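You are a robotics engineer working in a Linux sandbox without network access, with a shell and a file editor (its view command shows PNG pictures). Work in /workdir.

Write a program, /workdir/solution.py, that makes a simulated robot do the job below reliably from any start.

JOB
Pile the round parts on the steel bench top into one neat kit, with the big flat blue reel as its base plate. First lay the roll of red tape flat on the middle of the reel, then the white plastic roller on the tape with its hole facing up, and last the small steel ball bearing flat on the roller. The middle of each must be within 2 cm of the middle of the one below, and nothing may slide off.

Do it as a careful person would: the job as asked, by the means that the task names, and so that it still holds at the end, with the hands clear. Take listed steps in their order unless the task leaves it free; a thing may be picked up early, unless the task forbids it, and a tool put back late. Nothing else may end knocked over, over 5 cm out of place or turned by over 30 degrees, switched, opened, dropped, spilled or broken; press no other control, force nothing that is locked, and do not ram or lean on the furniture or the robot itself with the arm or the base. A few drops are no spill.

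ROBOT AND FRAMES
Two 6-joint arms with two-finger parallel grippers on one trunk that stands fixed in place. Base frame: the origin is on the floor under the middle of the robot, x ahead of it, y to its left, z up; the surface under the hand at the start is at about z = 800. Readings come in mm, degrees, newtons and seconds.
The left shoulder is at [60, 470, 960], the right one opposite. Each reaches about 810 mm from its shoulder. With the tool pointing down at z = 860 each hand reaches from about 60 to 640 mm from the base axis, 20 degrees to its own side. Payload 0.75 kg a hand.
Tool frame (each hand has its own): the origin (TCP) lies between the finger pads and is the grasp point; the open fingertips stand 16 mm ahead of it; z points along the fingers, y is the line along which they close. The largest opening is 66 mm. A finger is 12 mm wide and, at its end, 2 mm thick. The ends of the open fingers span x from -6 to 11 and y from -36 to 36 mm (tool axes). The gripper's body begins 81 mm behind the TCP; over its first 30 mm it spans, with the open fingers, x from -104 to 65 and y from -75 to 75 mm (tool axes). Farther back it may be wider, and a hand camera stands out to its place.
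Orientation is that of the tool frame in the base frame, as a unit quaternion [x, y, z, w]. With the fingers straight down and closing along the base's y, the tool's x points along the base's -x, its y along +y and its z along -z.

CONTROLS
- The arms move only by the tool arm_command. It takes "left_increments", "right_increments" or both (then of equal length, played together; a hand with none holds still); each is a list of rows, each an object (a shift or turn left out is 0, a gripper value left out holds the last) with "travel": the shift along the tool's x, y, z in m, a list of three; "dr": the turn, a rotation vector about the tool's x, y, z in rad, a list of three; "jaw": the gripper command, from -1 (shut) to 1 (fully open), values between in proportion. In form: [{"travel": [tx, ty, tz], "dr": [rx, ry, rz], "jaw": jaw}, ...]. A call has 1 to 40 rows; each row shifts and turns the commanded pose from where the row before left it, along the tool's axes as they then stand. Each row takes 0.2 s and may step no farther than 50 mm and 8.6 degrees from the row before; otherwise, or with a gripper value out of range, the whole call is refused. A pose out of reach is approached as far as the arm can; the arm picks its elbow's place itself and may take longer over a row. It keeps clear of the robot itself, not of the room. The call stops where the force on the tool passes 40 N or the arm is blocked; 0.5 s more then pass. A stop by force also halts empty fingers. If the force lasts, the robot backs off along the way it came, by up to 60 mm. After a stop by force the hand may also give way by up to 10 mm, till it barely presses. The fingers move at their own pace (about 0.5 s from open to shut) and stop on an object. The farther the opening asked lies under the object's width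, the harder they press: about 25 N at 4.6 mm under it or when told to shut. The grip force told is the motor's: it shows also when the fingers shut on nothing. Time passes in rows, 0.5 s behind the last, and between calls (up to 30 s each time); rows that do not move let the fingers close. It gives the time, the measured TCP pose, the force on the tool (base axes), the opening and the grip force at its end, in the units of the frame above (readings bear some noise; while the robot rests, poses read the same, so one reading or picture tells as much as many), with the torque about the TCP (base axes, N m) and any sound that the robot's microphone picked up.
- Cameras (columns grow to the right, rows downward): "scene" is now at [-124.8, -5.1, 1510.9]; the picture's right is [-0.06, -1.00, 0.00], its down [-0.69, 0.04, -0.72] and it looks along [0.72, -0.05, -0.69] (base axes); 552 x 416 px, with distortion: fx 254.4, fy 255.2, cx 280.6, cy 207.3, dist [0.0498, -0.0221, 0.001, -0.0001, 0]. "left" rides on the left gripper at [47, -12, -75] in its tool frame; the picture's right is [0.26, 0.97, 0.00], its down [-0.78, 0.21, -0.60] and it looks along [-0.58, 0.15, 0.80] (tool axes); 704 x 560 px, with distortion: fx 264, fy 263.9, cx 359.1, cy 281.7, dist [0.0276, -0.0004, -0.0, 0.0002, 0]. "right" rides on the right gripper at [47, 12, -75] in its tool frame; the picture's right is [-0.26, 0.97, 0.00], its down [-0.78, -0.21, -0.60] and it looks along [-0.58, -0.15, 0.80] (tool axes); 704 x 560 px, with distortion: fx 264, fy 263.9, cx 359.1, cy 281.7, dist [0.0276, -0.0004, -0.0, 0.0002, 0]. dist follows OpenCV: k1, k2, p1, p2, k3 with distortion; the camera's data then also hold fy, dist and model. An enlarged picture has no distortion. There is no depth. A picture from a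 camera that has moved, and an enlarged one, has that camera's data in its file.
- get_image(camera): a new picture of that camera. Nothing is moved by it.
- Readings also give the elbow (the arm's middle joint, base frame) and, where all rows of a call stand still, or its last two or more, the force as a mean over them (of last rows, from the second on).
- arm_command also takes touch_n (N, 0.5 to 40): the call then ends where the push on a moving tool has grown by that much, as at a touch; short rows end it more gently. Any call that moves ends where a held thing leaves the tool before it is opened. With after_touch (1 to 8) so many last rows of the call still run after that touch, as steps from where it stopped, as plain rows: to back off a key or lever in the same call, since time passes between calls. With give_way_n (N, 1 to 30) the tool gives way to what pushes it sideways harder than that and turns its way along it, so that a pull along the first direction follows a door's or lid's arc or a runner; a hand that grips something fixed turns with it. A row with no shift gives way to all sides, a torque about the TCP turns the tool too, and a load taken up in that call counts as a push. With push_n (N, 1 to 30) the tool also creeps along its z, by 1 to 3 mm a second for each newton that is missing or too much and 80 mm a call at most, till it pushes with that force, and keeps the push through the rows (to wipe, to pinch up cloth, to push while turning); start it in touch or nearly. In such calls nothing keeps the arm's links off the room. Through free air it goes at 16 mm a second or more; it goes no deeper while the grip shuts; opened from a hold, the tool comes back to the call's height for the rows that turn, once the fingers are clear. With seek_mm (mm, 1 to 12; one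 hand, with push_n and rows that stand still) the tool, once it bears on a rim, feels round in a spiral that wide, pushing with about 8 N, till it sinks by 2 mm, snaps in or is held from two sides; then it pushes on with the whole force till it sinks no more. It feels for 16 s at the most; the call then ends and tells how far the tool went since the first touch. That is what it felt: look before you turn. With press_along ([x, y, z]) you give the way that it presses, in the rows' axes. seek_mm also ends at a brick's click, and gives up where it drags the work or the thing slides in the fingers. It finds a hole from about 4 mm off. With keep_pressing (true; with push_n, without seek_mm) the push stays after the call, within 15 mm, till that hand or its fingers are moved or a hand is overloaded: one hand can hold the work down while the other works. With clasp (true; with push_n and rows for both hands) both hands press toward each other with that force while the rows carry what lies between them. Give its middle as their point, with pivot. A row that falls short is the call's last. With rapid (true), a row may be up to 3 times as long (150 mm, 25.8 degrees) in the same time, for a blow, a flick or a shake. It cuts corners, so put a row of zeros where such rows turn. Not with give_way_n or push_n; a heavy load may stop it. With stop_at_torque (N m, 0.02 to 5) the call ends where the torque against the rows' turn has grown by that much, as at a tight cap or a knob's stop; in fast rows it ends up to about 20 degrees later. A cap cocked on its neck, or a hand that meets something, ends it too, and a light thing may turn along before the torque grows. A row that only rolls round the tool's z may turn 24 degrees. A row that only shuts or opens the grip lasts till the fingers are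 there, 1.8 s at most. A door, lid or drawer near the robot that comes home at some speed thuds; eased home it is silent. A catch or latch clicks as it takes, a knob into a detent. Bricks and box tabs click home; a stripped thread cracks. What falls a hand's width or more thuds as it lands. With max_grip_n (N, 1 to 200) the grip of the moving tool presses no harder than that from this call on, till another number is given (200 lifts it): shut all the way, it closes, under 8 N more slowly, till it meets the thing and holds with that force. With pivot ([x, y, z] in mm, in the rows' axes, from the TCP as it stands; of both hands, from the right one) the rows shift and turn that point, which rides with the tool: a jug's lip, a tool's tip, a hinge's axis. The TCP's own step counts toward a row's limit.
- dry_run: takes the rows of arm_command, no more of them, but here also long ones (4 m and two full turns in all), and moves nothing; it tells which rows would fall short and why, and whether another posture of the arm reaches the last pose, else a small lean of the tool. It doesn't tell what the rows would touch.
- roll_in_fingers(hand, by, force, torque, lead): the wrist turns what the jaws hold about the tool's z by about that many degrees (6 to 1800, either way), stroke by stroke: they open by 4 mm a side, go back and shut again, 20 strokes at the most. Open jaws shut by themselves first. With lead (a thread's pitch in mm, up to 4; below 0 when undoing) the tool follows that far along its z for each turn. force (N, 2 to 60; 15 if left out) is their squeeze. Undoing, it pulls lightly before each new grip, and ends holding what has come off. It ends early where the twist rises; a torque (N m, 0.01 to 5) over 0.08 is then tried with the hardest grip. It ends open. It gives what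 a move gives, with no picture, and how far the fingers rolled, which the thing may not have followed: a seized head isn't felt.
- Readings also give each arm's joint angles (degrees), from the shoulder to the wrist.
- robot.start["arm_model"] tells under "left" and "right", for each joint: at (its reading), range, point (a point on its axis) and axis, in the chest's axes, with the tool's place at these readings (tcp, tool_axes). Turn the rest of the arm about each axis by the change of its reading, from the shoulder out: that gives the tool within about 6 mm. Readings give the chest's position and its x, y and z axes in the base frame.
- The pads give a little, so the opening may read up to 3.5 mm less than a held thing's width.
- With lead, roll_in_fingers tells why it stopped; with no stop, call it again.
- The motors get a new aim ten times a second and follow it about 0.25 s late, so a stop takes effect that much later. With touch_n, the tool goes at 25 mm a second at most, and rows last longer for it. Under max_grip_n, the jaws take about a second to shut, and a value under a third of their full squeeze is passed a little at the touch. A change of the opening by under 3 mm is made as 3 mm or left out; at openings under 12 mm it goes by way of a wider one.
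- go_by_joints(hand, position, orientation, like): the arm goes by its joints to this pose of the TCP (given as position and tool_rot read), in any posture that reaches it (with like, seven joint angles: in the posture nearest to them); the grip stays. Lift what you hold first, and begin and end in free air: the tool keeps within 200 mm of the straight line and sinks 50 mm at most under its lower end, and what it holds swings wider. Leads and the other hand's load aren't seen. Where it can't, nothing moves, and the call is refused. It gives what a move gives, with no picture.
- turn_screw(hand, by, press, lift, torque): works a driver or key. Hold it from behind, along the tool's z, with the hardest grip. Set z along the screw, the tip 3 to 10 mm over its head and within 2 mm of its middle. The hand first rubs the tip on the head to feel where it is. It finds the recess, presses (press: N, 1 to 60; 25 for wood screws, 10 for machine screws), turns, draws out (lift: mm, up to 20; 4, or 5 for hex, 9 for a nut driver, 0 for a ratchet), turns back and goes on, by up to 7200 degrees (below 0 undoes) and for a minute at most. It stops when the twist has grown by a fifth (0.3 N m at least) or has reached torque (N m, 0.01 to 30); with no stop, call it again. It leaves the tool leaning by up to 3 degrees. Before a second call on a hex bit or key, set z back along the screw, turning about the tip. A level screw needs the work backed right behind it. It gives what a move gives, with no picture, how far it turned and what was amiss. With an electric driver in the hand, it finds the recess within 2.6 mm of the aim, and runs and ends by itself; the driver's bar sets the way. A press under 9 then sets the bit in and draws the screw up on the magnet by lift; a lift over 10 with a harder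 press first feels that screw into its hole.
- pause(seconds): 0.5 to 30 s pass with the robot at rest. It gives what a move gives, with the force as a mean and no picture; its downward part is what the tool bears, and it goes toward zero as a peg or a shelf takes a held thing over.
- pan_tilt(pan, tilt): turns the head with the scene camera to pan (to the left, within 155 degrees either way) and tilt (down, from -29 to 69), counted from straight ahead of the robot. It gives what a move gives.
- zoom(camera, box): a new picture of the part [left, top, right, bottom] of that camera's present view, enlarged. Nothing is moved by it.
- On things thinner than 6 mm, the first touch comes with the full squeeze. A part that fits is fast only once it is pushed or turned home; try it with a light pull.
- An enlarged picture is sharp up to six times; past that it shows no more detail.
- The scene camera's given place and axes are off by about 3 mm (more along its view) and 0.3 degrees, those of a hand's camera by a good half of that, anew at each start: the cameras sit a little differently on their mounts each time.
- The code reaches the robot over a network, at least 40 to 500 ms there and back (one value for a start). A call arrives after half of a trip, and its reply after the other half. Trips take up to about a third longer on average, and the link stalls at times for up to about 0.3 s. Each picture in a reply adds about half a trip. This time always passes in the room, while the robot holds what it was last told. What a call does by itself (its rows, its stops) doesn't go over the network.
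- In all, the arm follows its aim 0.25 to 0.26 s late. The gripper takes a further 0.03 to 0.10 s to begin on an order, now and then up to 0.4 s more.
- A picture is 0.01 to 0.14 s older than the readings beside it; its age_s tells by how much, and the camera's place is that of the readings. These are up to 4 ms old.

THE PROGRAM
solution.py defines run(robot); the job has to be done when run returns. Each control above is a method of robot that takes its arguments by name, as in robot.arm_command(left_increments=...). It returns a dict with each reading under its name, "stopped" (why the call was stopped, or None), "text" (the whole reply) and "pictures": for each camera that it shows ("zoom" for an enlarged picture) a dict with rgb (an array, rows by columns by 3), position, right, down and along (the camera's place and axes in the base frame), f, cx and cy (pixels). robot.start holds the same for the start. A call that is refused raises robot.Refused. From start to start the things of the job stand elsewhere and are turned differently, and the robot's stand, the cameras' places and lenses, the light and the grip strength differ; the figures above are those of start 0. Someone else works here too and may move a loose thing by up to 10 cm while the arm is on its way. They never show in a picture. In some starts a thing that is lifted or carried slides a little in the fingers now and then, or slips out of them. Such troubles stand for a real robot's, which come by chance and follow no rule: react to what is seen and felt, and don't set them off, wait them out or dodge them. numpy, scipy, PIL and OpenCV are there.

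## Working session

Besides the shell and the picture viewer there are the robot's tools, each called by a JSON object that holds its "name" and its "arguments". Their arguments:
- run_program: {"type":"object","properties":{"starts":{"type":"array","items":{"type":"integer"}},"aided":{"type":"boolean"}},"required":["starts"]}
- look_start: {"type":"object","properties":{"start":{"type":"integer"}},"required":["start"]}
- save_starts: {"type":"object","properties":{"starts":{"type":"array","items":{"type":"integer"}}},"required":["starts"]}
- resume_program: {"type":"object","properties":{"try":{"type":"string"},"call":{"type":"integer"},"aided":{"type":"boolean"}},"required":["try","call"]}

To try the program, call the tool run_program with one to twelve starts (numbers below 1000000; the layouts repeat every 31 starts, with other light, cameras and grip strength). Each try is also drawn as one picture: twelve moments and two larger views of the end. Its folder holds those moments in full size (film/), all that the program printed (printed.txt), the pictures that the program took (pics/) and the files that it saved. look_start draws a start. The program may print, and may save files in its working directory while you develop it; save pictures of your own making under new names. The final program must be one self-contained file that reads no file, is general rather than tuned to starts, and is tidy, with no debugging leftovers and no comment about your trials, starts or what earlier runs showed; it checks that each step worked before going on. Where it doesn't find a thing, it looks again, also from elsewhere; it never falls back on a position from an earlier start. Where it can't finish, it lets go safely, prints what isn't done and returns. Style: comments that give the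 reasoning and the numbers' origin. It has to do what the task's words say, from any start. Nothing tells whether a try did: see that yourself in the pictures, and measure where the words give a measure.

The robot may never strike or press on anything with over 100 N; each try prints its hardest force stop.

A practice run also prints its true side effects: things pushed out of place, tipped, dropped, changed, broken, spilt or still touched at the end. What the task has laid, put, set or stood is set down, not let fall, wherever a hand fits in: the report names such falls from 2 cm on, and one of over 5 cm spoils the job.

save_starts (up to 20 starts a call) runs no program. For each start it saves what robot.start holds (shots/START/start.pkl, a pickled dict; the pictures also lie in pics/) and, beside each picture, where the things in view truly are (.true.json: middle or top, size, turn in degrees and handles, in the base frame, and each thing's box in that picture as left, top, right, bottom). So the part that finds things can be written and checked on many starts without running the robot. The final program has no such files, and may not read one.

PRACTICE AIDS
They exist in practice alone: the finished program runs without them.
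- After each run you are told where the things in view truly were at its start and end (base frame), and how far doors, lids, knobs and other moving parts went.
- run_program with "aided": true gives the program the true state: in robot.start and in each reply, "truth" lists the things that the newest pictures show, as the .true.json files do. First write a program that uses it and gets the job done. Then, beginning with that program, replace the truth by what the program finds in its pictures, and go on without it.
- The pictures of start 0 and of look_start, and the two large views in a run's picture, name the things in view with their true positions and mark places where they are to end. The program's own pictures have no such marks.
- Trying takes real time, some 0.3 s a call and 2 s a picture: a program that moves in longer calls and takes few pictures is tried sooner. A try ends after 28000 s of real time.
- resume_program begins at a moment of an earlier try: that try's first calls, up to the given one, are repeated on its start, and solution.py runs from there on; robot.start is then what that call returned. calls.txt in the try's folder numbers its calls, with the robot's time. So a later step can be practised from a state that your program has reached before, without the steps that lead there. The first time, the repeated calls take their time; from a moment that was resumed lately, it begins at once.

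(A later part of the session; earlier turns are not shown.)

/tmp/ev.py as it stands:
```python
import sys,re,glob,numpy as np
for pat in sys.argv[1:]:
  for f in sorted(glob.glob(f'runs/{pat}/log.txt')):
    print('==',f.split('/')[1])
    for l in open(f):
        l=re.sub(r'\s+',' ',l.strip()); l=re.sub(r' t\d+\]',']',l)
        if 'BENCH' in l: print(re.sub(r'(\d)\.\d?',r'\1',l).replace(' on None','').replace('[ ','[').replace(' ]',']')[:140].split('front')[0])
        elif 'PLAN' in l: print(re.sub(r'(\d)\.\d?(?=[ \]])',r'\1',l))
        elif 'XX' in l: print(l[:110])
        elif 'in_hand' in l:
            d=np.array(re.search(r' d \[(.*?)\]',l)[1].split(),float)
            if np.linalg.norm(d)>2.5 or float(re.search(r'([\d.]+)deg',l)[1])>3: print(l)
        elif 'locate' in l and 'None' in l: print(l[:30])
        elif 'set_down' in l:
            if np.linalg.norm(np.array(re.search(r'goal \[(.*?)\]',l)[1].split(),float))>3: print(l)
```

{"name": "run_program", "arguments": {"starts": [125,137,138,139,140,141,142,143,144,145,146,147], "aided": false}}

```text
start 125: the program ran to its end; ended at 143 s after 105 calls; force stops 0; side effects: none; picture: runs/021_start125/film.png
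truly, at the start (base frame, mm): insulating tape middle [538.0, -249.0, 809.0], turned -165.0 degrees; component reel middle [573.0, -70.0, 806.0], turned -6.0 degrees; idler roller middle [367.0, 129.0, 815.0], turned 126.0 degrees; ball bearing middle [339.0, -283.0, 806.0], turned -27.0 degrees; open paste jar middle [460.0, 442.0, 833.0], turned -90.0 degrees; bars drawer middle [479.0, -300.0, 633.0], slid to 0.0 (shut 0.0, open 363.0); solder bar middle [371.0, -390.0, 612.0], turned -88.0 degrees; solder bar middle [373.0, -209.0, 612.0], turned -87.0 degrees
truly, at the end (base frame, mm): insulating tape middle [573.0, -72.0, 821.0], turned -152.0 degrees; component reel middle [573.0, -70.0, 806.0], turned -6.0 degrees; idler roller middle [577.0, -70.0, 846.0], turned 101.0 degrees; ball bearing middle [577.0, -71.0, 867.0], turned 38.0 degrees; open paste jar middle [460.0, 442.0, 833.0], turned -90.0 degrees; lid middle [450.0, 682.0, 868.0], turned -80.0 degrees; solder paste jar middle [450.0, 682.0, 836.0], turned -80.0 degrees; paste stencil middle [449.0, -745.0, 810.0], turned 90.0 degrees; lid middle [420.0, 802.0, 868.0], turned -105.0 degrees; solder paste jar middle [420.0, 802.0, 836.0], turned -105.0 degrees; viscometer power switch middle [646.0, 480.0, 846.0], turned to 0.0 degrees (shut 0.0, open 90.0); paste spatula middle [370.0, 595.0, 613.0], turned -96.0 degrees; solder bar middle [371.0, -390.0, 612.0], turned -88.0 degrees; spatulas drawer middle [479.0, 600.0, 633.0], slid to 0.0 (shut 0.0, open 363.0); viscometer spindle middle [740.0, 480.0, 1047.0], turned to 0.0 degrees (shut 0.0, open 360.0); bars drawer middle [479.0, -300.0, 633.0], slid to 0.0 (shut 0.0, open 363.0)
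truly, parts that move: bars drawer slides from 0 (shut) to 363 (open) mm: 0 at the start, 0 to 0 on the way, 0 at the end; viscometer power switch turns from 0 (shut) to 90 (open) degrees: 0 at the start, 0 to 0 on the way, 0 at the end; spatulas drawer slides from 0 (shut) to 363 (open) mm: 0 at the start, 0 to 0 on the way, 0 at the end; viscometer spindle turns from 0 (shut) to 360 (open) degrees: 0 at the start, 0 to 0 on the way, 0 at the end; tension gauge power switch turns from 0 (shut) to 90 (open) degrees: 0 at the start, 0 to 0 on the way, 0 at the end; paste mixer start button slides from 0 (shut) to 4 (open) mm: -0 at the start, -0 to -0 on the way, -0 at the end
The kit is complete.

start 137: the program ran to its end; ended at 150 s after 117 calls; force stops 0; side effects: none; picture: runs/021_start137/film.png
truly, at the start (base frame, mm): insulating tape middle [635.0, -346.0, 809.0], turned -152.0 degrees; component reel middle [573.0, -112.0, 806.0], turned 37.0 degrees; idler roller middle [366.0, 108.0, 815.0], turned -83.0 degrees; ball bearing middle [391.0, -205.0, 806.0], turned 20.0 degrees; open paste jar middle [510.0, 400.0, 833.0], turned -90.0 degrees
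truly, at the end (base frame, mm): insulating tape middle [572.0, -113.0, 821.0], turned -116.0 degrees; component reel middle [573.0, -112.0, 806.0], turned 37.0 degrees; idler roller middle [576.0, -109.0, 846.0], turned -102.0 degrees; ball bearing middle [580.0, -108.0, 867.0], turned 31.0 degrees; lid middle [500.0, 640.0, 868.0], turned -80.0 degrees; solder paste jar middle [500.0, 640.0, 836.0], turned -80.0 degrees; open paste jar middle [510.0, 400.0, 833.0], turned -90.0 degrees; lid middle [470.0, 760.0, 868.0], turned -105.0 degrees; solder paste jar middle [470.0, 760.0, 836.0], turned -105.0 degrees; paste stencil middle [499.0, -745.0, 810.0], turned 90.0 degrees; paste spatula middle [419.0, 595.0, 613.0], turned -95.0 degrees; viscometer power switch middle [696.0, 480.0, 846.0], turned to 0.0 degrees (shut 0.0, open 90.0); solder bar middle [422.0, -390.0, 612.0], turned -88.0 degrees; spatulas drawer middle [529.0, 600.0, 633.0], slid to 0.0 (shut 0.0, open 363.0)
truly, parts that move: viscometer power switch turns from 0 (shut) to 90 (open) degrees: 0 at the start, 0 to 0 on the way, 0 at the end; spatulas drawer slides from 0 (shut) to 363 (open) mm: 0 at the start, 0 to 0 on the way, 0 at the end; bars drawer slides from 0 (shut) to 363 (open) mm: 0 at the start, 0 to 0 on the way, 0 at the end; tension gauge power switch turns from 0 (shut) to 90 (open) degrees: 0 at the start, 0 to 0 on the way, 0 at the end
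Once more: the roller is no longer where it was.
The kit is complete.

start 138: the program ran to its end; ended at 167 s after 117 calls; force stops 0; side effects: none; picture: runs/021_start138/film.png
truly, at the start (base frame, mm): insulating tape middle [585.0, -281.0, 809.0], turned -94.0 degrees; component reel middle [425.0, -81.0, 806.0], turned 2.0 degrees; idler roller middle [489.0, 181.0, 815.0], turned -176.0 degrees; ball bearing middle [466.0, -389.0, 806.0], turned -100.0 degrees; open paste jar middle [510.0, 356.0, 833.0], turned -90.0 degrees; solder bar middle [423.0, -159.0, 612.0], turned -87.0 degrees; bars drawer middle [529.0, -250.0, 633.0], slid to 0.0 (shut 0.0, open 363.0)
truly, at the end (base frame, mm): insulating tape middle [426.0, -81.0, 821.0], turned -66.0 degrees; component reel middle [425.0, -81.0, 806.0], turned 2.0 degrees; idler roller middle [426.0, -82.0, 846.0], turned 137.0 degrees; ball bearing middle [426.0, -82.0, 867.0], turned -65.0 degrees; lid middle [500.0, 596.0, 868.0], turned -80.0 degrees; solder paste jar middle [500.0, 596.0, 836.0], turned -80.0 degrees; lid middle [470.0, 716.0, 868.0], turned -105.0 degrees; open paste jar middle [510.0, 356.0, 833.0], turned -90.0 degrees; solder paste jar middle [470.0, 716.0, 836.0], turned -105.0 degrees; paste stencil middle [499.0, -695.0, 810.0], turned 90.0 degrees; viscometer power switch middle [696.0, 530.0, 846.0], turned to 0.0 degrees (shut 0.0, open 90.0); paste spatula middle [420.0, 645.0, 613.0], turned -96.0 degrees; solder bar middle [421.0, -340.0, 612.0], turned -88.0 degrees; spatulas drawer middle [529.0, 650.0, 633.0], slid to 0.0 (shut 0.0, open 363.0)
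truly, parts that move: bars drawer slides from 0 (shut) to 363 (open) mm: 0 at the start, 0 to 0 on the way, 0 at the end; viscometer power switch turns from 0 (shut) to 90 (open) degrees: 0 at the start, 0 to 0 on the way, 0 at the end; spatulas drawer slides from 0 (shut) to 363 (open) mm: 0 at the start, 0 to 0 on the way, 0 at the end; tension gauge power switch turns from 0 (shut) to 90 (open) degrees: 0 at the start, 0 to 0 on the way, 0 at the end
Once more: the tape is no longer where it was.
The kit is complete.

start 139: the program ran to its end; ended at 338 s after 218 calls; force stops 0; side effects: none; picture: runs/021_start139/film.png
truly, at the start (base frame, mm): insulating tape middle [544.0, -239.0, 809.0], turned 142.0 degrees; component reel middle [614.0, -31.0, 806.0], turned -156.0 degrees; idler roller middle [613.0, 263.0, 815.0], turned -39.0 degrees; ball bearing middle [454.0, -183.0, 806.0], turned 149.0 degrees
truly, at the end (base frame, mm): insulating tape middle [615.0, -33.0, 821.0], turned -164.0 degrees; component reel middle [614.0, -31.0, 806.0], turned -156.0 degrees; idler roller middle [617.0, -32.0, 846.0], turned -54.0 degrees; ball bearing middle [617.0, -35.0, 867.0], turned -152.0 degrees; open paste jar middle [535.0, 480.0, 833.0], turned -90.0 degrees; paste stencil middle [449.0, -745.0, 810.0], turned 90.0 degrees; solder paste jar middle [525.0, 720.0, 836.0], turned -80.0 degrees; viscometer power switch middle [646.0, 480.0, 846.0], turned to 0.0 degrees (shut 0.0, open 90.0); paste spatula middle [370.0, 595.0, 613.0], turned -96.0 degrees; solder bar middle [371.0, -390.0, 612.0], turned -88.0 degrees; spatulas drawer middle [479.0, 600.0, 633.0], slid to 0.0 (shut 0.0, open 363.0); solder paste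 jar middle [495.0, 840.0, 836.0], turned -105.0 degrees; viscometer spindle middle [740.0, 480.0, 1047.0], turned to 0.0 degrees (shut 0.0, open 360.0); bars drawer middle [479.0, -300.0, 633.0], slid to 0.0 (shut 0.0, open 363.0); paste stencil middle [750.0, -621.0, 1040.0], turned -90.0 degrees; paste stencil middle [750.0, -622.0, 896.0], turned -90.0 degrees
truly, parts that move: viscometer power switch turns from 0 (shut) to 90 (open) degrees: 0 at the start, 0 to 0 on the way, 0 at the end; spatulas drawer slides from 0 (shut) to 363 (open) mm: 0 at the start, 0 to 0 on the way, 0 at the end; viscometer spindle turns from 0 (shut) to 360 (open) degrees: 0 at the start, 0 to 0 on the way, 0 at the end; bars drawer slides from 0 (shut) to 363 (open) mm: 0 at the start, 0 to 0 on the way, 0 at the end; tension gauge power switch turns from 0 (shut) to 90 (open) degrees: 0 at the start, 0 to 0 on the way, 0 at the end; viscometer head slides from 0 (shut) to 56 (open) mm: 0 at the start, 0 to 0 on the way, 0 at the end
Once more: the left arm stopped in row 6 (left hand): the held thing left the tool; the commanded pose is now the measured one.
Once more: the left arm stopped in row 8 (left hand): the held thing left the tool; the commanded pose is now the measured one.
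Once more: the right arm stopped in row 4 (right hand): the held thing left the tool; the commanded pose is now the measured one.
Once more: the right arm stopped in row 5 (right hand): the held thing left the tool; the commanded pose is now the measured one.
The kit is complete.

start 140: the program ran to its end; ended at 286 s after 173 calls; force stops 0; side effects: none; picture: runs/021_start140/film.png
truly, at the start (base frame, mm): insulating tape middle [490.0, -278.0, 809.0], turned -72.0 degrees; component reel middle [549.0, 65.0, 806.0], turned 70.0 degrees; idler roller middle [515.0, 233.0, 815.0], turned -68.0 degrees; ball bearing middle [406.0, -202.0, 806.0], turned 89.0 degrees; solder bar middle [423.0, -159.0, 612.0], turned -87.0 degrees; bars drawer middle [529.0, -250.0, 633.0], slid to 0.0 (shut 0.0, open 363.0); solder bar middle [421.0, -340.0, 612.0], turned -88.0 degrees
truly, at the end (base frame, mm): insulating tape middle [547.0, 65.0, 821.0], turned -27.0 degrees; component reel middle [549.0, 65.0, 806.0], turned 70.0 degrees; idler roller middle [550.0, 62.0, 846.0], turned -79.0 degrees; ball bearing middle [545.0, 64.0, 867.0], turned 113.0 degrees; open paste jar middle [510.0, 459.0, 833.0], turned -90.0 degrees; lid middle [500.0, 699.0, 868.0], turned -80.0 degrees; solder paste jar middle [500.0, 699.0, 836.0], turned -80.0 degrees; paste stencil middle [499.0, -695.0, 810.0], turned 90.0 degrees; lid middle [470.0, 819.0, 868.0], turned -105.0 degrees; solder paste jar middle [470.0, 819.0, 836.0], turned -105.0 degrees; viscometer power switch middle [696.0, 530.0, 846.0], turned to 0.0 degrees (shut 0.0, open 90.0); paste spatula middle [420.0, 645.0, 613.0], turned -96.0 degrees; solder bar middle [421.0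, -340.0, 612.0], turned -88.0 degrees; spatulas drawer middle [529.0, 650.0, 633.0], slid to 0.0 (shut 0.0, open 363.0)
truly, parts that move: bars drawer slides from 0 (shut) to 363 (open) mm: 0 at the start, 0 to 0 on the way, 0 at the end; viscometer power switch turns from 0 (shut) to 90 (open) degrees: 0 at the start, 0 to 0 on the way, 0 at the end; spatulas drawer slides from 0 (shut) to 363 (open) mm: 0 at the start, 0 to 0 on the way, 0 at the end; tension gauge power switch turns from 0 (shut) to 90 (open) degrees: 0 at the start, 0 to 0 on the way, 0 at the end; viscometer spindle turns from 0 (shut) to 360 (open) degrees: 0 at the start, 0 to 0 on the way, 0 at the end
Once more: the tape is no longer where it was.
The kit is complete.

start 141: the program ran to its end; ended at 179 s after 147 calls; force stops 0; side effects: none; picture: runs/021_start141/film.png
truly, at the start (base frame, mm): insulating tape middle [667.0, -215.0, 809.0], turned 74.0 degrees; component reel middle [510.0, -55.0, 806.0], turned 3.0 degrees; idler roller middle [562.0, 135.0, 815.0], turned 24.0 degrees; ball bearing middle [484.0, -230.0, 806.0], turned -152.0 degrees
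truly, at the end (base frame, mm): insulating tape middle [512.0, -52.0, 821.0], turned 117.0 degrees; component reel middle [510.0, -55.0, 806.0], turned 3.0 degrees; idler roller middle [515.0, -55.0, 846.0], turned 52.0 degrees; ball bearing middle [514.0, -53.0, 867.0], turned -120.0 degrees; open paste jar middle [510.0, 427.0, 833.0], turned -90.0 degrees; solder paste jar middle [500.0, 667.0, 836.0], turned -80.0 degrees; lid middle [470.0, 787.0, 868.0], turned -105.0 degrees; paste stencil middle [499.0, -745.0, 810.0], turned 90.0 degrees; solder paste jar middle [470.0, 787.0, 836.0], turned -105.0 degrees; paste spatula middle [420.0, 595.0, 613.0], turned -96.0 degrees; viscometer power switch middle [696.0, 480.0, 846.0], turned to 0.0 degrees (shut 0.0, open 90.0); solder bar middle [421.0, -390.0, 612.0], turned -88.0 degrees; spatulas drawer middle [529.0, 600.0, 633.0], slid to 0.0 (shut 0.0, open 363.0)
truly, parts that move: viscometer power switch turns from 0 (shut) to 90 (open) degrees: 0 at the start, 0 to 0 on the way, 0 at the end; spatulas drawer slides from 0 (shut) to 363 (open) mm: 0 at the start, 0 to 0 on the way, 0 at the end; bars drawer slides from 0 (shut) to 363 (open) mm: 0 at the start, 0 to 0 on the way, 0 at the end; tension gauge power switch turns from 0 (shut) to 90 (open) degrees: 0 at the start, 0 to 0 on the way, 0 at the end; viscometer spindle turns from 0 (shut) to 360 (open) degrees: 0 at the start, 0 to 0 on the way, 0 at the end
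Once more: the right arm stopped in row 1 (right hand): the held thing left the tool; the commanded pose is now the measured one.
Once more: the right arm stopped in row 5 (right hand): the held thing left the tool; the commanded pose is now the measured one.
The kit is complete.

start 142: the program ran to its end; ended at 225 s after 166 calls; force stops 0; side effects: none; picture: runs/021_start142/film.png
truly, at the start (base frame, mm): insulating tape middle [515.0, -177.0, 809.0], turned 170.0 degrees; component reel middle [434.0, 82.0, 806.0], turned -153.0 degrees; idler roller middle [483.0, 389.0, 815.0], turned -169.0 degrees; ball bearing middle [368.0, -207.0, 806.0], turned 135.0 degrees; solder bar middle [373.0, -209.0, 612.0], turned -87.0 degrees; bars drawer middle [479.0, -300.0, 633.0], slid to 0.0 (shut 0.0, open 363.0)
truly, at the end (base frame, mm): insulating tape middle [433.0, 79.0, 821.0], turned -142.0 degrees; component reel middle [434.0, 82.0, 806.0], turned -153.0 degrees; idler roller middle [431.0, 80.0, 846.0], turned 118.0 degrees; ball bearing middle [433.0, 78.0, 867.0], turned 157.0 degrees; open paste jar middle [460.0, 566.0, 833.0], turned -90.0 degrees; paste stencil middle [449.0, -745.0, 810.0], turned 90.0 degrees; lid middle [450.0, 806.0, 868.0], turned -80.0 degrees; viscometer power switch middle [646.0, 480.0, 846.0], turned to 0.0 degrees (shut 0.0, open 90.0); solder paste jar middle [450.0, 806.0, 836.0], turned -80.0 degrees; paste spatula middle [370.0, 595.0, 613.0], turned -96.0 degrees; solder bar middle [371.0, -390.0, 612.0], turned -88.0 degrees; spatulas drawer middle [479.0, 600.0, 633.0], slid to 0.0 (shut 0.0, open 363.0); viscometer spindle middle [740.0, 480.0, 1047.0], turned to 0.0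 degrees (shut 0.0, open 360.0); paste stencil middle [750.0, -621.0, 1040.0], turned -90.0 degrees; bars drawer middle [479.0, -300.0, 633.0], slid to 0.0 (shut 0.0, open 363.0); lid middle [420.0, 926.0, 868.0], turned -105.0 degrees
truly, parts that move: bars drawer slides from 0 (shut) to 363 (open) mm: 0 at the start, 0 to 0 on the way, 0 at the end; viscometer power switch turns from 0 (shut) to 90 (open) degrees: 0 at the start, 0 to 0 on the way, 0 at the end; spatulas drawer slides from 0 (shut) to 363 (open) mm: 0 at the start, 0 to 0 on the way, 0 at the end; viscometer spindle turns from 0 (shut) to 360 (open) degrees: 0 at the start, 0 to 0 on the way, 0 at the end; tension gauge power switch turns from 0 (shut) to 90 (open) degrees: 0 at the start, 0 to 0 on the way, 0 at the end; viscometer head slides from 0 (shut) to 56 (open) mm: 0 at the start, 0 to 0 on the way, 0 at the end
Once more: the roller is no longer where it was.
Once more: the right arm stopped in row 5 (right hand): the held thing left the tool; the commanded pose is now the measured one.
The kit is complete.

start 143: the program ran to its end; ended at 233 s after 163 calls; force stops 0; side effects: none; picture: runs/021_start143/film.png
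truly, at the start (base frame, mm): insulating tape middle [501.0, -414.0, 809.0], turned -33.0 degrees; component reel middle [597.0, -96.0, 806.0], turned -179.0 degrees; idler roller middle [507.0, 129.0, 815.0], turned 38.0 degrees; ball bearing middle [352.0, -373.0, 806.0], turned -123.0 degrees; bars drawer middle [479.0, -300.0, 633.0], slid to 0.0 (shut 0.0, open 363.0); solder bar middle [373.0, -209.0, 612.0], turned -87.0 degrees; solder bar middle [371.0, -390.0, 612.0], turned -88.0 degrees; open paste jar middle [460.0, 394.0, 833.0], turned -90.0 degrees
truly, at the end (base frame, mm): insulating tape middle [596.0, -97.0, 821.0], turned 44.0 degrees; component reel middle [597.0, -96.0, 806.0], turned -179.0 degrees; idler roller middle [598.0, -96.0, 846.0], turned -3.0 degrees; ball bearing middle [598.0, -96.0, 867.0], turned -44.0 degrees; lid middle [450.0, 634.0, 868.0], turned -80.0 degrees; solder paste jar middle [450.0, 634.0, 836.0], turned -80.0 degrees; open paste jar middle [460.0, 394.0, 833.0], turned -90.0 degrees; lid middle [420.0, 754.0, 868.0], turned -105.0 degrees; solder paste jar middle [420.0, 754.0, 836.0], turned -105.0 degrees; paste stencil middle [449.0, -745.0, 810.0], turned 90.0 degrees; viscometer power switch middle [646.0, 480.0, 846.0], turned to 0.0 degrees (shut 0.0, open 90.0); paste spatula middle [370.0, 595.0, 613.0], turned -96.0 degrees; solder bar middle [371.0, -390.0, 612.0], turned -88.0 degrees; spatulas drawer middle [479.0, 600.0, 633.0], slid to 0.0 (shut 0.0, open 363.0); viscometer spindle middle [740.0, 480.0, 1047.0], turned to 0.0 degrees (shut 0.0, open 360.0); paste stencil middle [750.0, -621.0, 1040.0], turned -90.0 degrees
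truly, parts that move: bars drawer slides from 0 (shut) to 363 (open) mm: 0 at the start, 0 to 0 on the way, 0 at the end; viscometer power switch turns from 0 (shut) to 90 (open) degrees: 0 at the start, 0 to 0 on the way, 0 at the end; spatulas drawer slides from 0 (shut) to 363 (open) mm: 0 at the start, 0 to 0 on the way, 0 at the end; viscometer spindle turns from 0 (shut) to 360 (open) degrees: 0 at the start, 0 to 0 on the way, 0 at the end; tension gauge power switch turns from 0 (shut) to 90 (open) degrees: 0 at the start, 0 to 0 on the way, 0 at the end
Once more: the bearing is no longer where it was.
Once more: the right arm stopped in row 6 (right hand): the held thing left the tool; the commanded pose is now the measured one.
The kit is complete.

start 144: the program ran to its end; ended at 127 s after 105 calls; force stops 0; side effects: none; picture: runs/021_start144/film.png
truly, at the start (base frame, mm): insulating tape middle [557.0, -331.0, 809.0], turned 89.0 degrees; component reel middle [436.0, 7.0, 806.0], turned 72.0 degrees; idler roller middle [375.0, 204.0, 815.0], turned 37.0 degrees; ball bearing middle [364.0, -220.0, 806.0], turned 156.0 degrees; paste stencil middle [449.0, -695.0, 810.0], turned 90.0 degrees; open paste jar middle [460.0, 438.0, 833.0], turned -90.0 degrees
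truly, at the end (base frame, mm): insulating tape middle [433.0, 4.0, 821.0], turned -175.0 degrees; component reel middle [437.0, 6.0, 806.0], turned 72.0 degrees; idler roller middle [434.0, 4.0, 846.0], turned 26.0 degrees; ball bearing middle [432.0, 4.0, 867.0], turned 169.0 degrees; open paste jar middle [460.0, 438.0, 833.0], turned -90.0 degrees; lid middle [450.0, 678.0, 868.0], turned -80.0 degrees; solder paste jar middle [450.0, 678.0, 836.0], turned -80.0 degrees; paste stencil middle [449.0, -695.0, 810.0], turned 90.0 degrees; lid middle [420.0, 798.0, 868.0], turned -105.0 degrees; solder paste jar middle [420.0, 798.0, 836.0], turned -105.0 degrees; viscometer power switch middle [646.0, 530.0, 846.0], turned to 0.0 degrees (shut 0.0, open 90.0); paste spatula middle [370.0, 645.0, 613.0], turned -96.0 degrees; spatulas drawer middle [479.0, 650.0, 633.0], slid to 0.0 (shut 0.0, open 363.0); viscometer spindle middle [740.0, 530.0, 1047.0], turned to 0.0 degrees (shut 0.0, open 360.0); solder bar middle [371.0, -340.0, 612.0], turned -88.0 degrees; paste stencil middle [750.0, -571.0, 1040.0], turned -90.0 degrees
truly, parts that move: viscometer power switch turns from 0 (shut) to 90 (open) degrees: 0 at the start, 0 to 0 on the way, 0 at the end; viscometer spindle turns from 0 (shut) to 360 (open) degrees: 0 at the start, 0 to 0 on the way, 0 at the end; spatulas drawer slides from 0 (shut) to 363 (open) mm: 0 at the start, 0 to 0 on the way, 0 at the end; bars drawer slides from 0 (shut) to 363 (open) mm: 0 at the start, 0 to 0 on the way, 0 at the end; tension gauge power switch turns from 0 (shut) to 90 (open) degrees: 0 at the start, 0 to 0 on the way, 0 at the end
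The kit is complete.

start 145: the program ran to its end; ended at 149 s after 103 calls; force stops 0; side effects: none; picture: runs/021_start145/film.png
truly, at the start (base frame, mm): insulating tape middle [456.0, -367.0, 809.0], turned 57.0 degrees; component reel middle [522.0, -148.0, 806.0], turned -150.0 degrees; idler roller middle [461.0, 79.0, 815.0], turned 163.0 degrees; ball bearing middle [376.0, -409.0, 806.0], turned -100.0 degrees; paste stencil middle [449.0, -695.0, 810.0], turned 90.0 degrees; paste stencil middle [750.0, -571.0, 1040.0], turned -90.0 degrees; solder bar middle [373.0, -159.0, 612.0], turned -87.0 degrees; paste stencil middle [764.0, -571.0, 1136.0], turned -90.0 degrees; paste stencil middle [770.0, -573.0, 1088.0], turned -90.0 degrees; paste stencil middle [764.0, -572.0, 992.0], turned -90.0 degrees; open paste jar middle [460.0, 340.0, 833.0], turned -90.0 degrees; paste stencil middle [770.0, -568.0, 944.0], turned -90.0 degrees; paste stencil middle [750.0, -572.0, 896.0], turned -90.0 degrees
truly, at the end (base frame, mm): insulating tape middle [522.0, -148.0, 821.0], turned 78.0 degrees; component reel middle [522.0, -148.0, 806.0], turned -151.0 degrees; idler roller middle [528.0, -144.0, 846.0], turned 115.0 degrees; ball bearing middle [526.0, -146.0, 867.0], turned -63.0 degrees; lid middle [450.0, 580.0, 868.0], turned -80.0 degrees; solder paste jar middle [450.0, 580.0, 836.0], turned -80.0 degrees; lid middle [420.0, 700.0, 868.0], turned -105.0 degrees; solder paste jar middle [420.0, 700.0, 836.0], turned -105.0 degrees; open paste jar middle [460.0, 340.0, 833.0], turned -90.0 degrees; paste stencil middle [449.0, -695.0, 810.0], turned 90.0 degrees; viscometer power switch middle [646.0, 530.0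, 846.0], turned to 0.0 degrees (shut 0.0, open 90.0); paste spatula middle [370.0, 645.0, 613.0], turned -96.0 degrees; viscometer spindle middle [740.0, 530.0, 1047.0], turned to 0.0 degrees (shut 0.0, open 360.0); solder bar middle [371.0, -340.0, 612.0], turned -88.0 degrees; spatulas drawer middle [479.0, 650.0, 633.0], slid to 0.0 (shut 0.0, open 363.0); paste stencil middle [750.0, -571.0, 1040.0], turned -90.0 degrees
truly, parts that move: viscometer power switch turns from 0 (shut) to 90 (open) degrees: 0 at the start, 0 to 0 on the way, 0 at the end; spatulas drawer slides from 0 (shut) to 363 (open) mm: 0 at the start, 0 to 0 on the way, 0 at the end; viscometer spindle turns from 0 (shut) to 360 (open) degrees: 0 at the start, 0 to 0 on the way, 0 at the end; bars drawer slides from 0 (shut) to 363 (open) mm: 0 at the start, 0 to 0 on the way, 0 at the end; tension gauge power switch turns from 0 (shut) to 90 (open) degrees: 0 at the start, 0 to 0 on the way, 0 at the end
The kit is complete.

start 146: the program ran to its end; ended at 192 s after 152 calls; force stops 0; side effects: none; picture: runs/021_start146/film.png
truly, at the start (base frame, mm): insulating tape middle [491.0, -284.0, 809.0], turned -5.0 degrees; component reel middle [610.0, -109.0, 806.0], turned -132.0 degrees; idler roller middle [413.0, 145.0, 815.0], turned 59.0 degrees; ball bearing middle [392.0, -279.0, 806.0], turned 96.0 degrees; open paste jar middle [460.0, 376.0, 833.0], turned -90.0 degrees
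truly, at the end (base frame, mm): insulating tape middle [615.0, -109.0, 821.0], turned 35.0 degrees; component reel middle [610.0, -109.0, 806.0], turned -132.0 degrees; idler roller middle [613.0, -114.0, 846.0], turned -14.0 degrees; ball bearing middle [615.0, -111.0, 867.0], turned 60.0 degrees; lid middle [450.0, 616.0, 868.0], turned -80.0 degrees; solder paste jar middle [450.0, 616.0, 836.0], turned -80.0 degrees; open paste jar middle [460.0, 376.0, 833.0], turned -90.0 degrees; lid middle [420.0, 736.0, 868.0], turned -105.0 degrees; solder paste jar middle [420.0, 736.0, 836.0], turned -105.0 degrees; viscometer power switch middle [646.0, 430.0, 846.0], turned to 0.0 degrees (shut 0.0, open 90.0); paste stencil middle [449.0, -795.0, 810.0], turned 90.0 degrees; paste spatula middle [369.0, 545.0, 613.0], turned -95.0 degrees; solder bar middle [372.0, -440.0, 612.0], turned -88.0 degrees; spatulas drawer middle [479.0, 550.0, 633.0], slid to 0.0 (shut 0.0, open 363.0); bars drawer middle [479.0, -350.0, 633.0], slid to 0.0 (shut 0.0, open 363.0); viscometer spindle middle [740.0, 430.0, 1047.0], turned to 0.0 degrees (shut 0.0, open 360.0)
truly, parts that move: viscometer power switch turns from 0 (shut) to 90 (open) degrees: 0 at the start, 0 to 0 on the way, 0 at the end; spatulas drawer slides from 0 (shut) to 363 (open) mm: 0 at the start, 0 to 0 on the way, 0 at the end; viscometer spindle turns from 0 (shut) to 360 (open) degrees: 0 at the start, 0 to 0 on the way, 0 at the end; bars drawer slides from 0 (shut) to 363 (open) mm: 0 at the start, 0 to 0 on the way, 0 at the end; tension gauge power switch turns from 0 (shut) to 90 (open) degrees: 0 at the start, 0 to 0 on the way, 0 at the end; paste mixer start button slides from 0 (shut) to 4 (open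) mm: -0 at the start, -0 to -0 on the way, -0 at the end
Once more: the right arm stopped in row 8 (right hand): the held thing left the tool; the commanded pose is now the measured one.
The kit is complete.

start 147: the program ran to its end; ended at 177 s after 102 calls; force stops 0; side effects: none; picture: runs/021_start147/film.png
truly, at the start (base frame, mm): insulating tape middle [471.0, -209.0, 809.0], turned 52.0 degrees; component reel middle [524.0, -7.0, 806.0], turned 177.0 degrees; idler roller middle [340.0, 178.0, 815.0], turned -90.0 degrees; ball bearing middle [333.0, -65.0, 806.0], turned 156.0 degrees; open paste jar middle [460.0, 447.0, 833.0], turned -90.0 degrees; viscometer power switch middle [646.0, 480.0, 846.0], turned to 0.0 degrees (shut 0.0, open 90.0)
truly, at the end (base frame, mm): insulating tape middle [524.0, -6.0, 821.0], turned 123.0 degrees; component reel middle [524.0, -7.0, 806.0], turned 177.0 degrees; idler roller middle [523.0, -6.0, 846.0], turned -49.0 degrees; ball bearing middle [522.0, -3.0, 867.0], turned 173.0 degrees; open paste jar middle [460.0, 447.0, 833.0], turned -90.0 degrees; lid middle [450.0, 687.0, 868.0], turned -80.0 degrees; solder paste jar middle [450.0, 687.0, 836.0], turned -80.0 degrees; paste stencil middle [449.0, -745.0, 810.0], turned 90.0 degrees; lid middle [420.0, 807.0, 868.0], turned -105.0 degrees; solder paste jar middle [420.0, 807.0, 836.0], turned -105.0 degrees; viscometer power switch middle [646.0, 480.0, 846.0], turned to 0.0 degrees (shut 0.0, open 90.0); paste spatula middle [369.0, 595.0, 613.0], turned -95.0 degrees; spatulas drawer middle [479.0, 600.0, 633.0], slid to 0.0 (shut 0.0, open 363.0); solder bar middle [372.0, -390.0, 612.0], turned -88.0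 degrees; viscometer spindle middle [740.0, 480.0, 1047.0], turned to 0.0 degrees (shut 0.0, open 360.0); paste stencil middle [750.0, -620.0, 1040.0], turned -90.0 degrees
truly, parts that move: viscometer power switch turns from 0 (shut) to 90 (open) degrees: 0 at the start, 0 to 0 on the way, 0 at the end; spatulas drawer slides from 0 (shut) to 363 (open) mm: 0 at the start, 0 to 0 on the way, 0 at the end; viscometer spindle turns from 0 (shut) to 360 (open) degrees: 0 at the start, 0 to 0 on the way, 0 at the end; bars drawer slides from 0 (shut) to 363 (open) mm: 0 at the start, 0 to 0 on the way, 0 at the end; tension gauge power switch turns from 0 (shut) to 90 (open) degrees: 0 at the start, 0 to 0 on the way, 0 at the end; paste mixer start button slides from 0 (shut) to 4 (open) mm: -0 at the start, -0 to -0 on the way, -0 at the end
The kit is complete.
```

```bash
cd /workdir && cat dev/build.sh && dev/build.sh final && wc -l solution.py && python3 /tmp/ev.py 021_start139 2>&1 | cut -c1-200 | head -80
```

```text
#!/bin/bash
cd /workdir
if [ "$1" = final ]; then cat dev/p1_vision.py dev/p2_arm.py dev/p3_job.py > solution.py
else cat dev/p1_vision.py dev/p2_arm.py dev/p3_job.py dev/p4_log.py > solution.py; fi
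cat dev/p1_vision.py dev/p2_arm.py dev/p3_job.py > dev/sol.py
python3 -m py_compile solution.py && rm -rf __pycache__ && wc -l solution.py
1048 solution.py
1048 solution.py
== 021_start139
[7] BENCH reel [620 -28 812]; tape [549 -237 819]; roller [620 267 830]; bearing [458 -181 812]; 
[7] PLAN right tape cost 24 tilt 46 yaws -40 0 reel [620 -28 812 ]
[38] BENCH reel [620 -28 812]; tape [621 -30 831] on reel; roller [620 267 830]; bearing [458 -181 812]; 
[38] PLAN left roller cost 20 tilt 22 yaws 0 0 None [380 120 800]
[50] XX follow the left arm stopped in row 6 (left hand): the held thing left the tool; the commanded pose is 
[60] BENCH reel [620 -28 812]; tape [621 -30 831] on reel; roller [600 252 830]; bearing [458 -181 812]; 
[60] PLAN left roller cost 20 tilt 22 yaws 0 0 None [410 120 800]
[72] XX follow the left arm stopped in row 8 (left hand): the held thing left the tool; the commanded pose is 
[82] BENCH reel [620 -28 812]; tape [621 -30 831] on reel; roller [562 209 830]; bearing [458 -181 812]; 
[82] PLAN left roller cost 20 tilt 22 yaws 0 0 None [440 90 800]
[112] BENCH reel [620 -28 812]; tape [621 -30 831] on reel; roller [439 84 830]; bearing [458 -181 812]; 
[112] PLAN right roller cost 21 tilt 46 yaws -25 0 tape [621 -30 831 ]
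[145] BENCH reel [620 -28 812]; tape [621 -30 831] on reel; roller [623 -29 861] on tape; bearing [458 -181 812]; 
[145] PLAN right bearing cost 17 tilt 46 yaws -60 0 roller [623 -29 861 ]
[156] XX follow the right arm stopped in row 4 (right hand): the held thing left the tool; the commanded pose 
[166] BENCH reel [620 -28 812]; tape [621 -30 831] on reel; roller [623 -29 861] on tape; bearing [458 -179 812]; 
[166] PLAN right bearing cost 22 tilt 46 yaws -60 0 roller [623 -29 861 ]
[177] XX follow the right arm stopped in row 5 (right hand): the held thing left the tool; the commanded pose 
[187] BENCH reel [620 -28 812]; tape [621 -30 831] on reel; roller [623 -29 861] on tape; bearing [458 -177 812]; 
[187] PLAN right bearing cost 27 tilt 46 yaws -60 0 roller [623 -29 861 ]
[218] BENCH reel [620 -28 812]; tape [621 -30 831] on reel; roller [621 -29 861] on tape; bearing [623 -32 873] on roller; 
```

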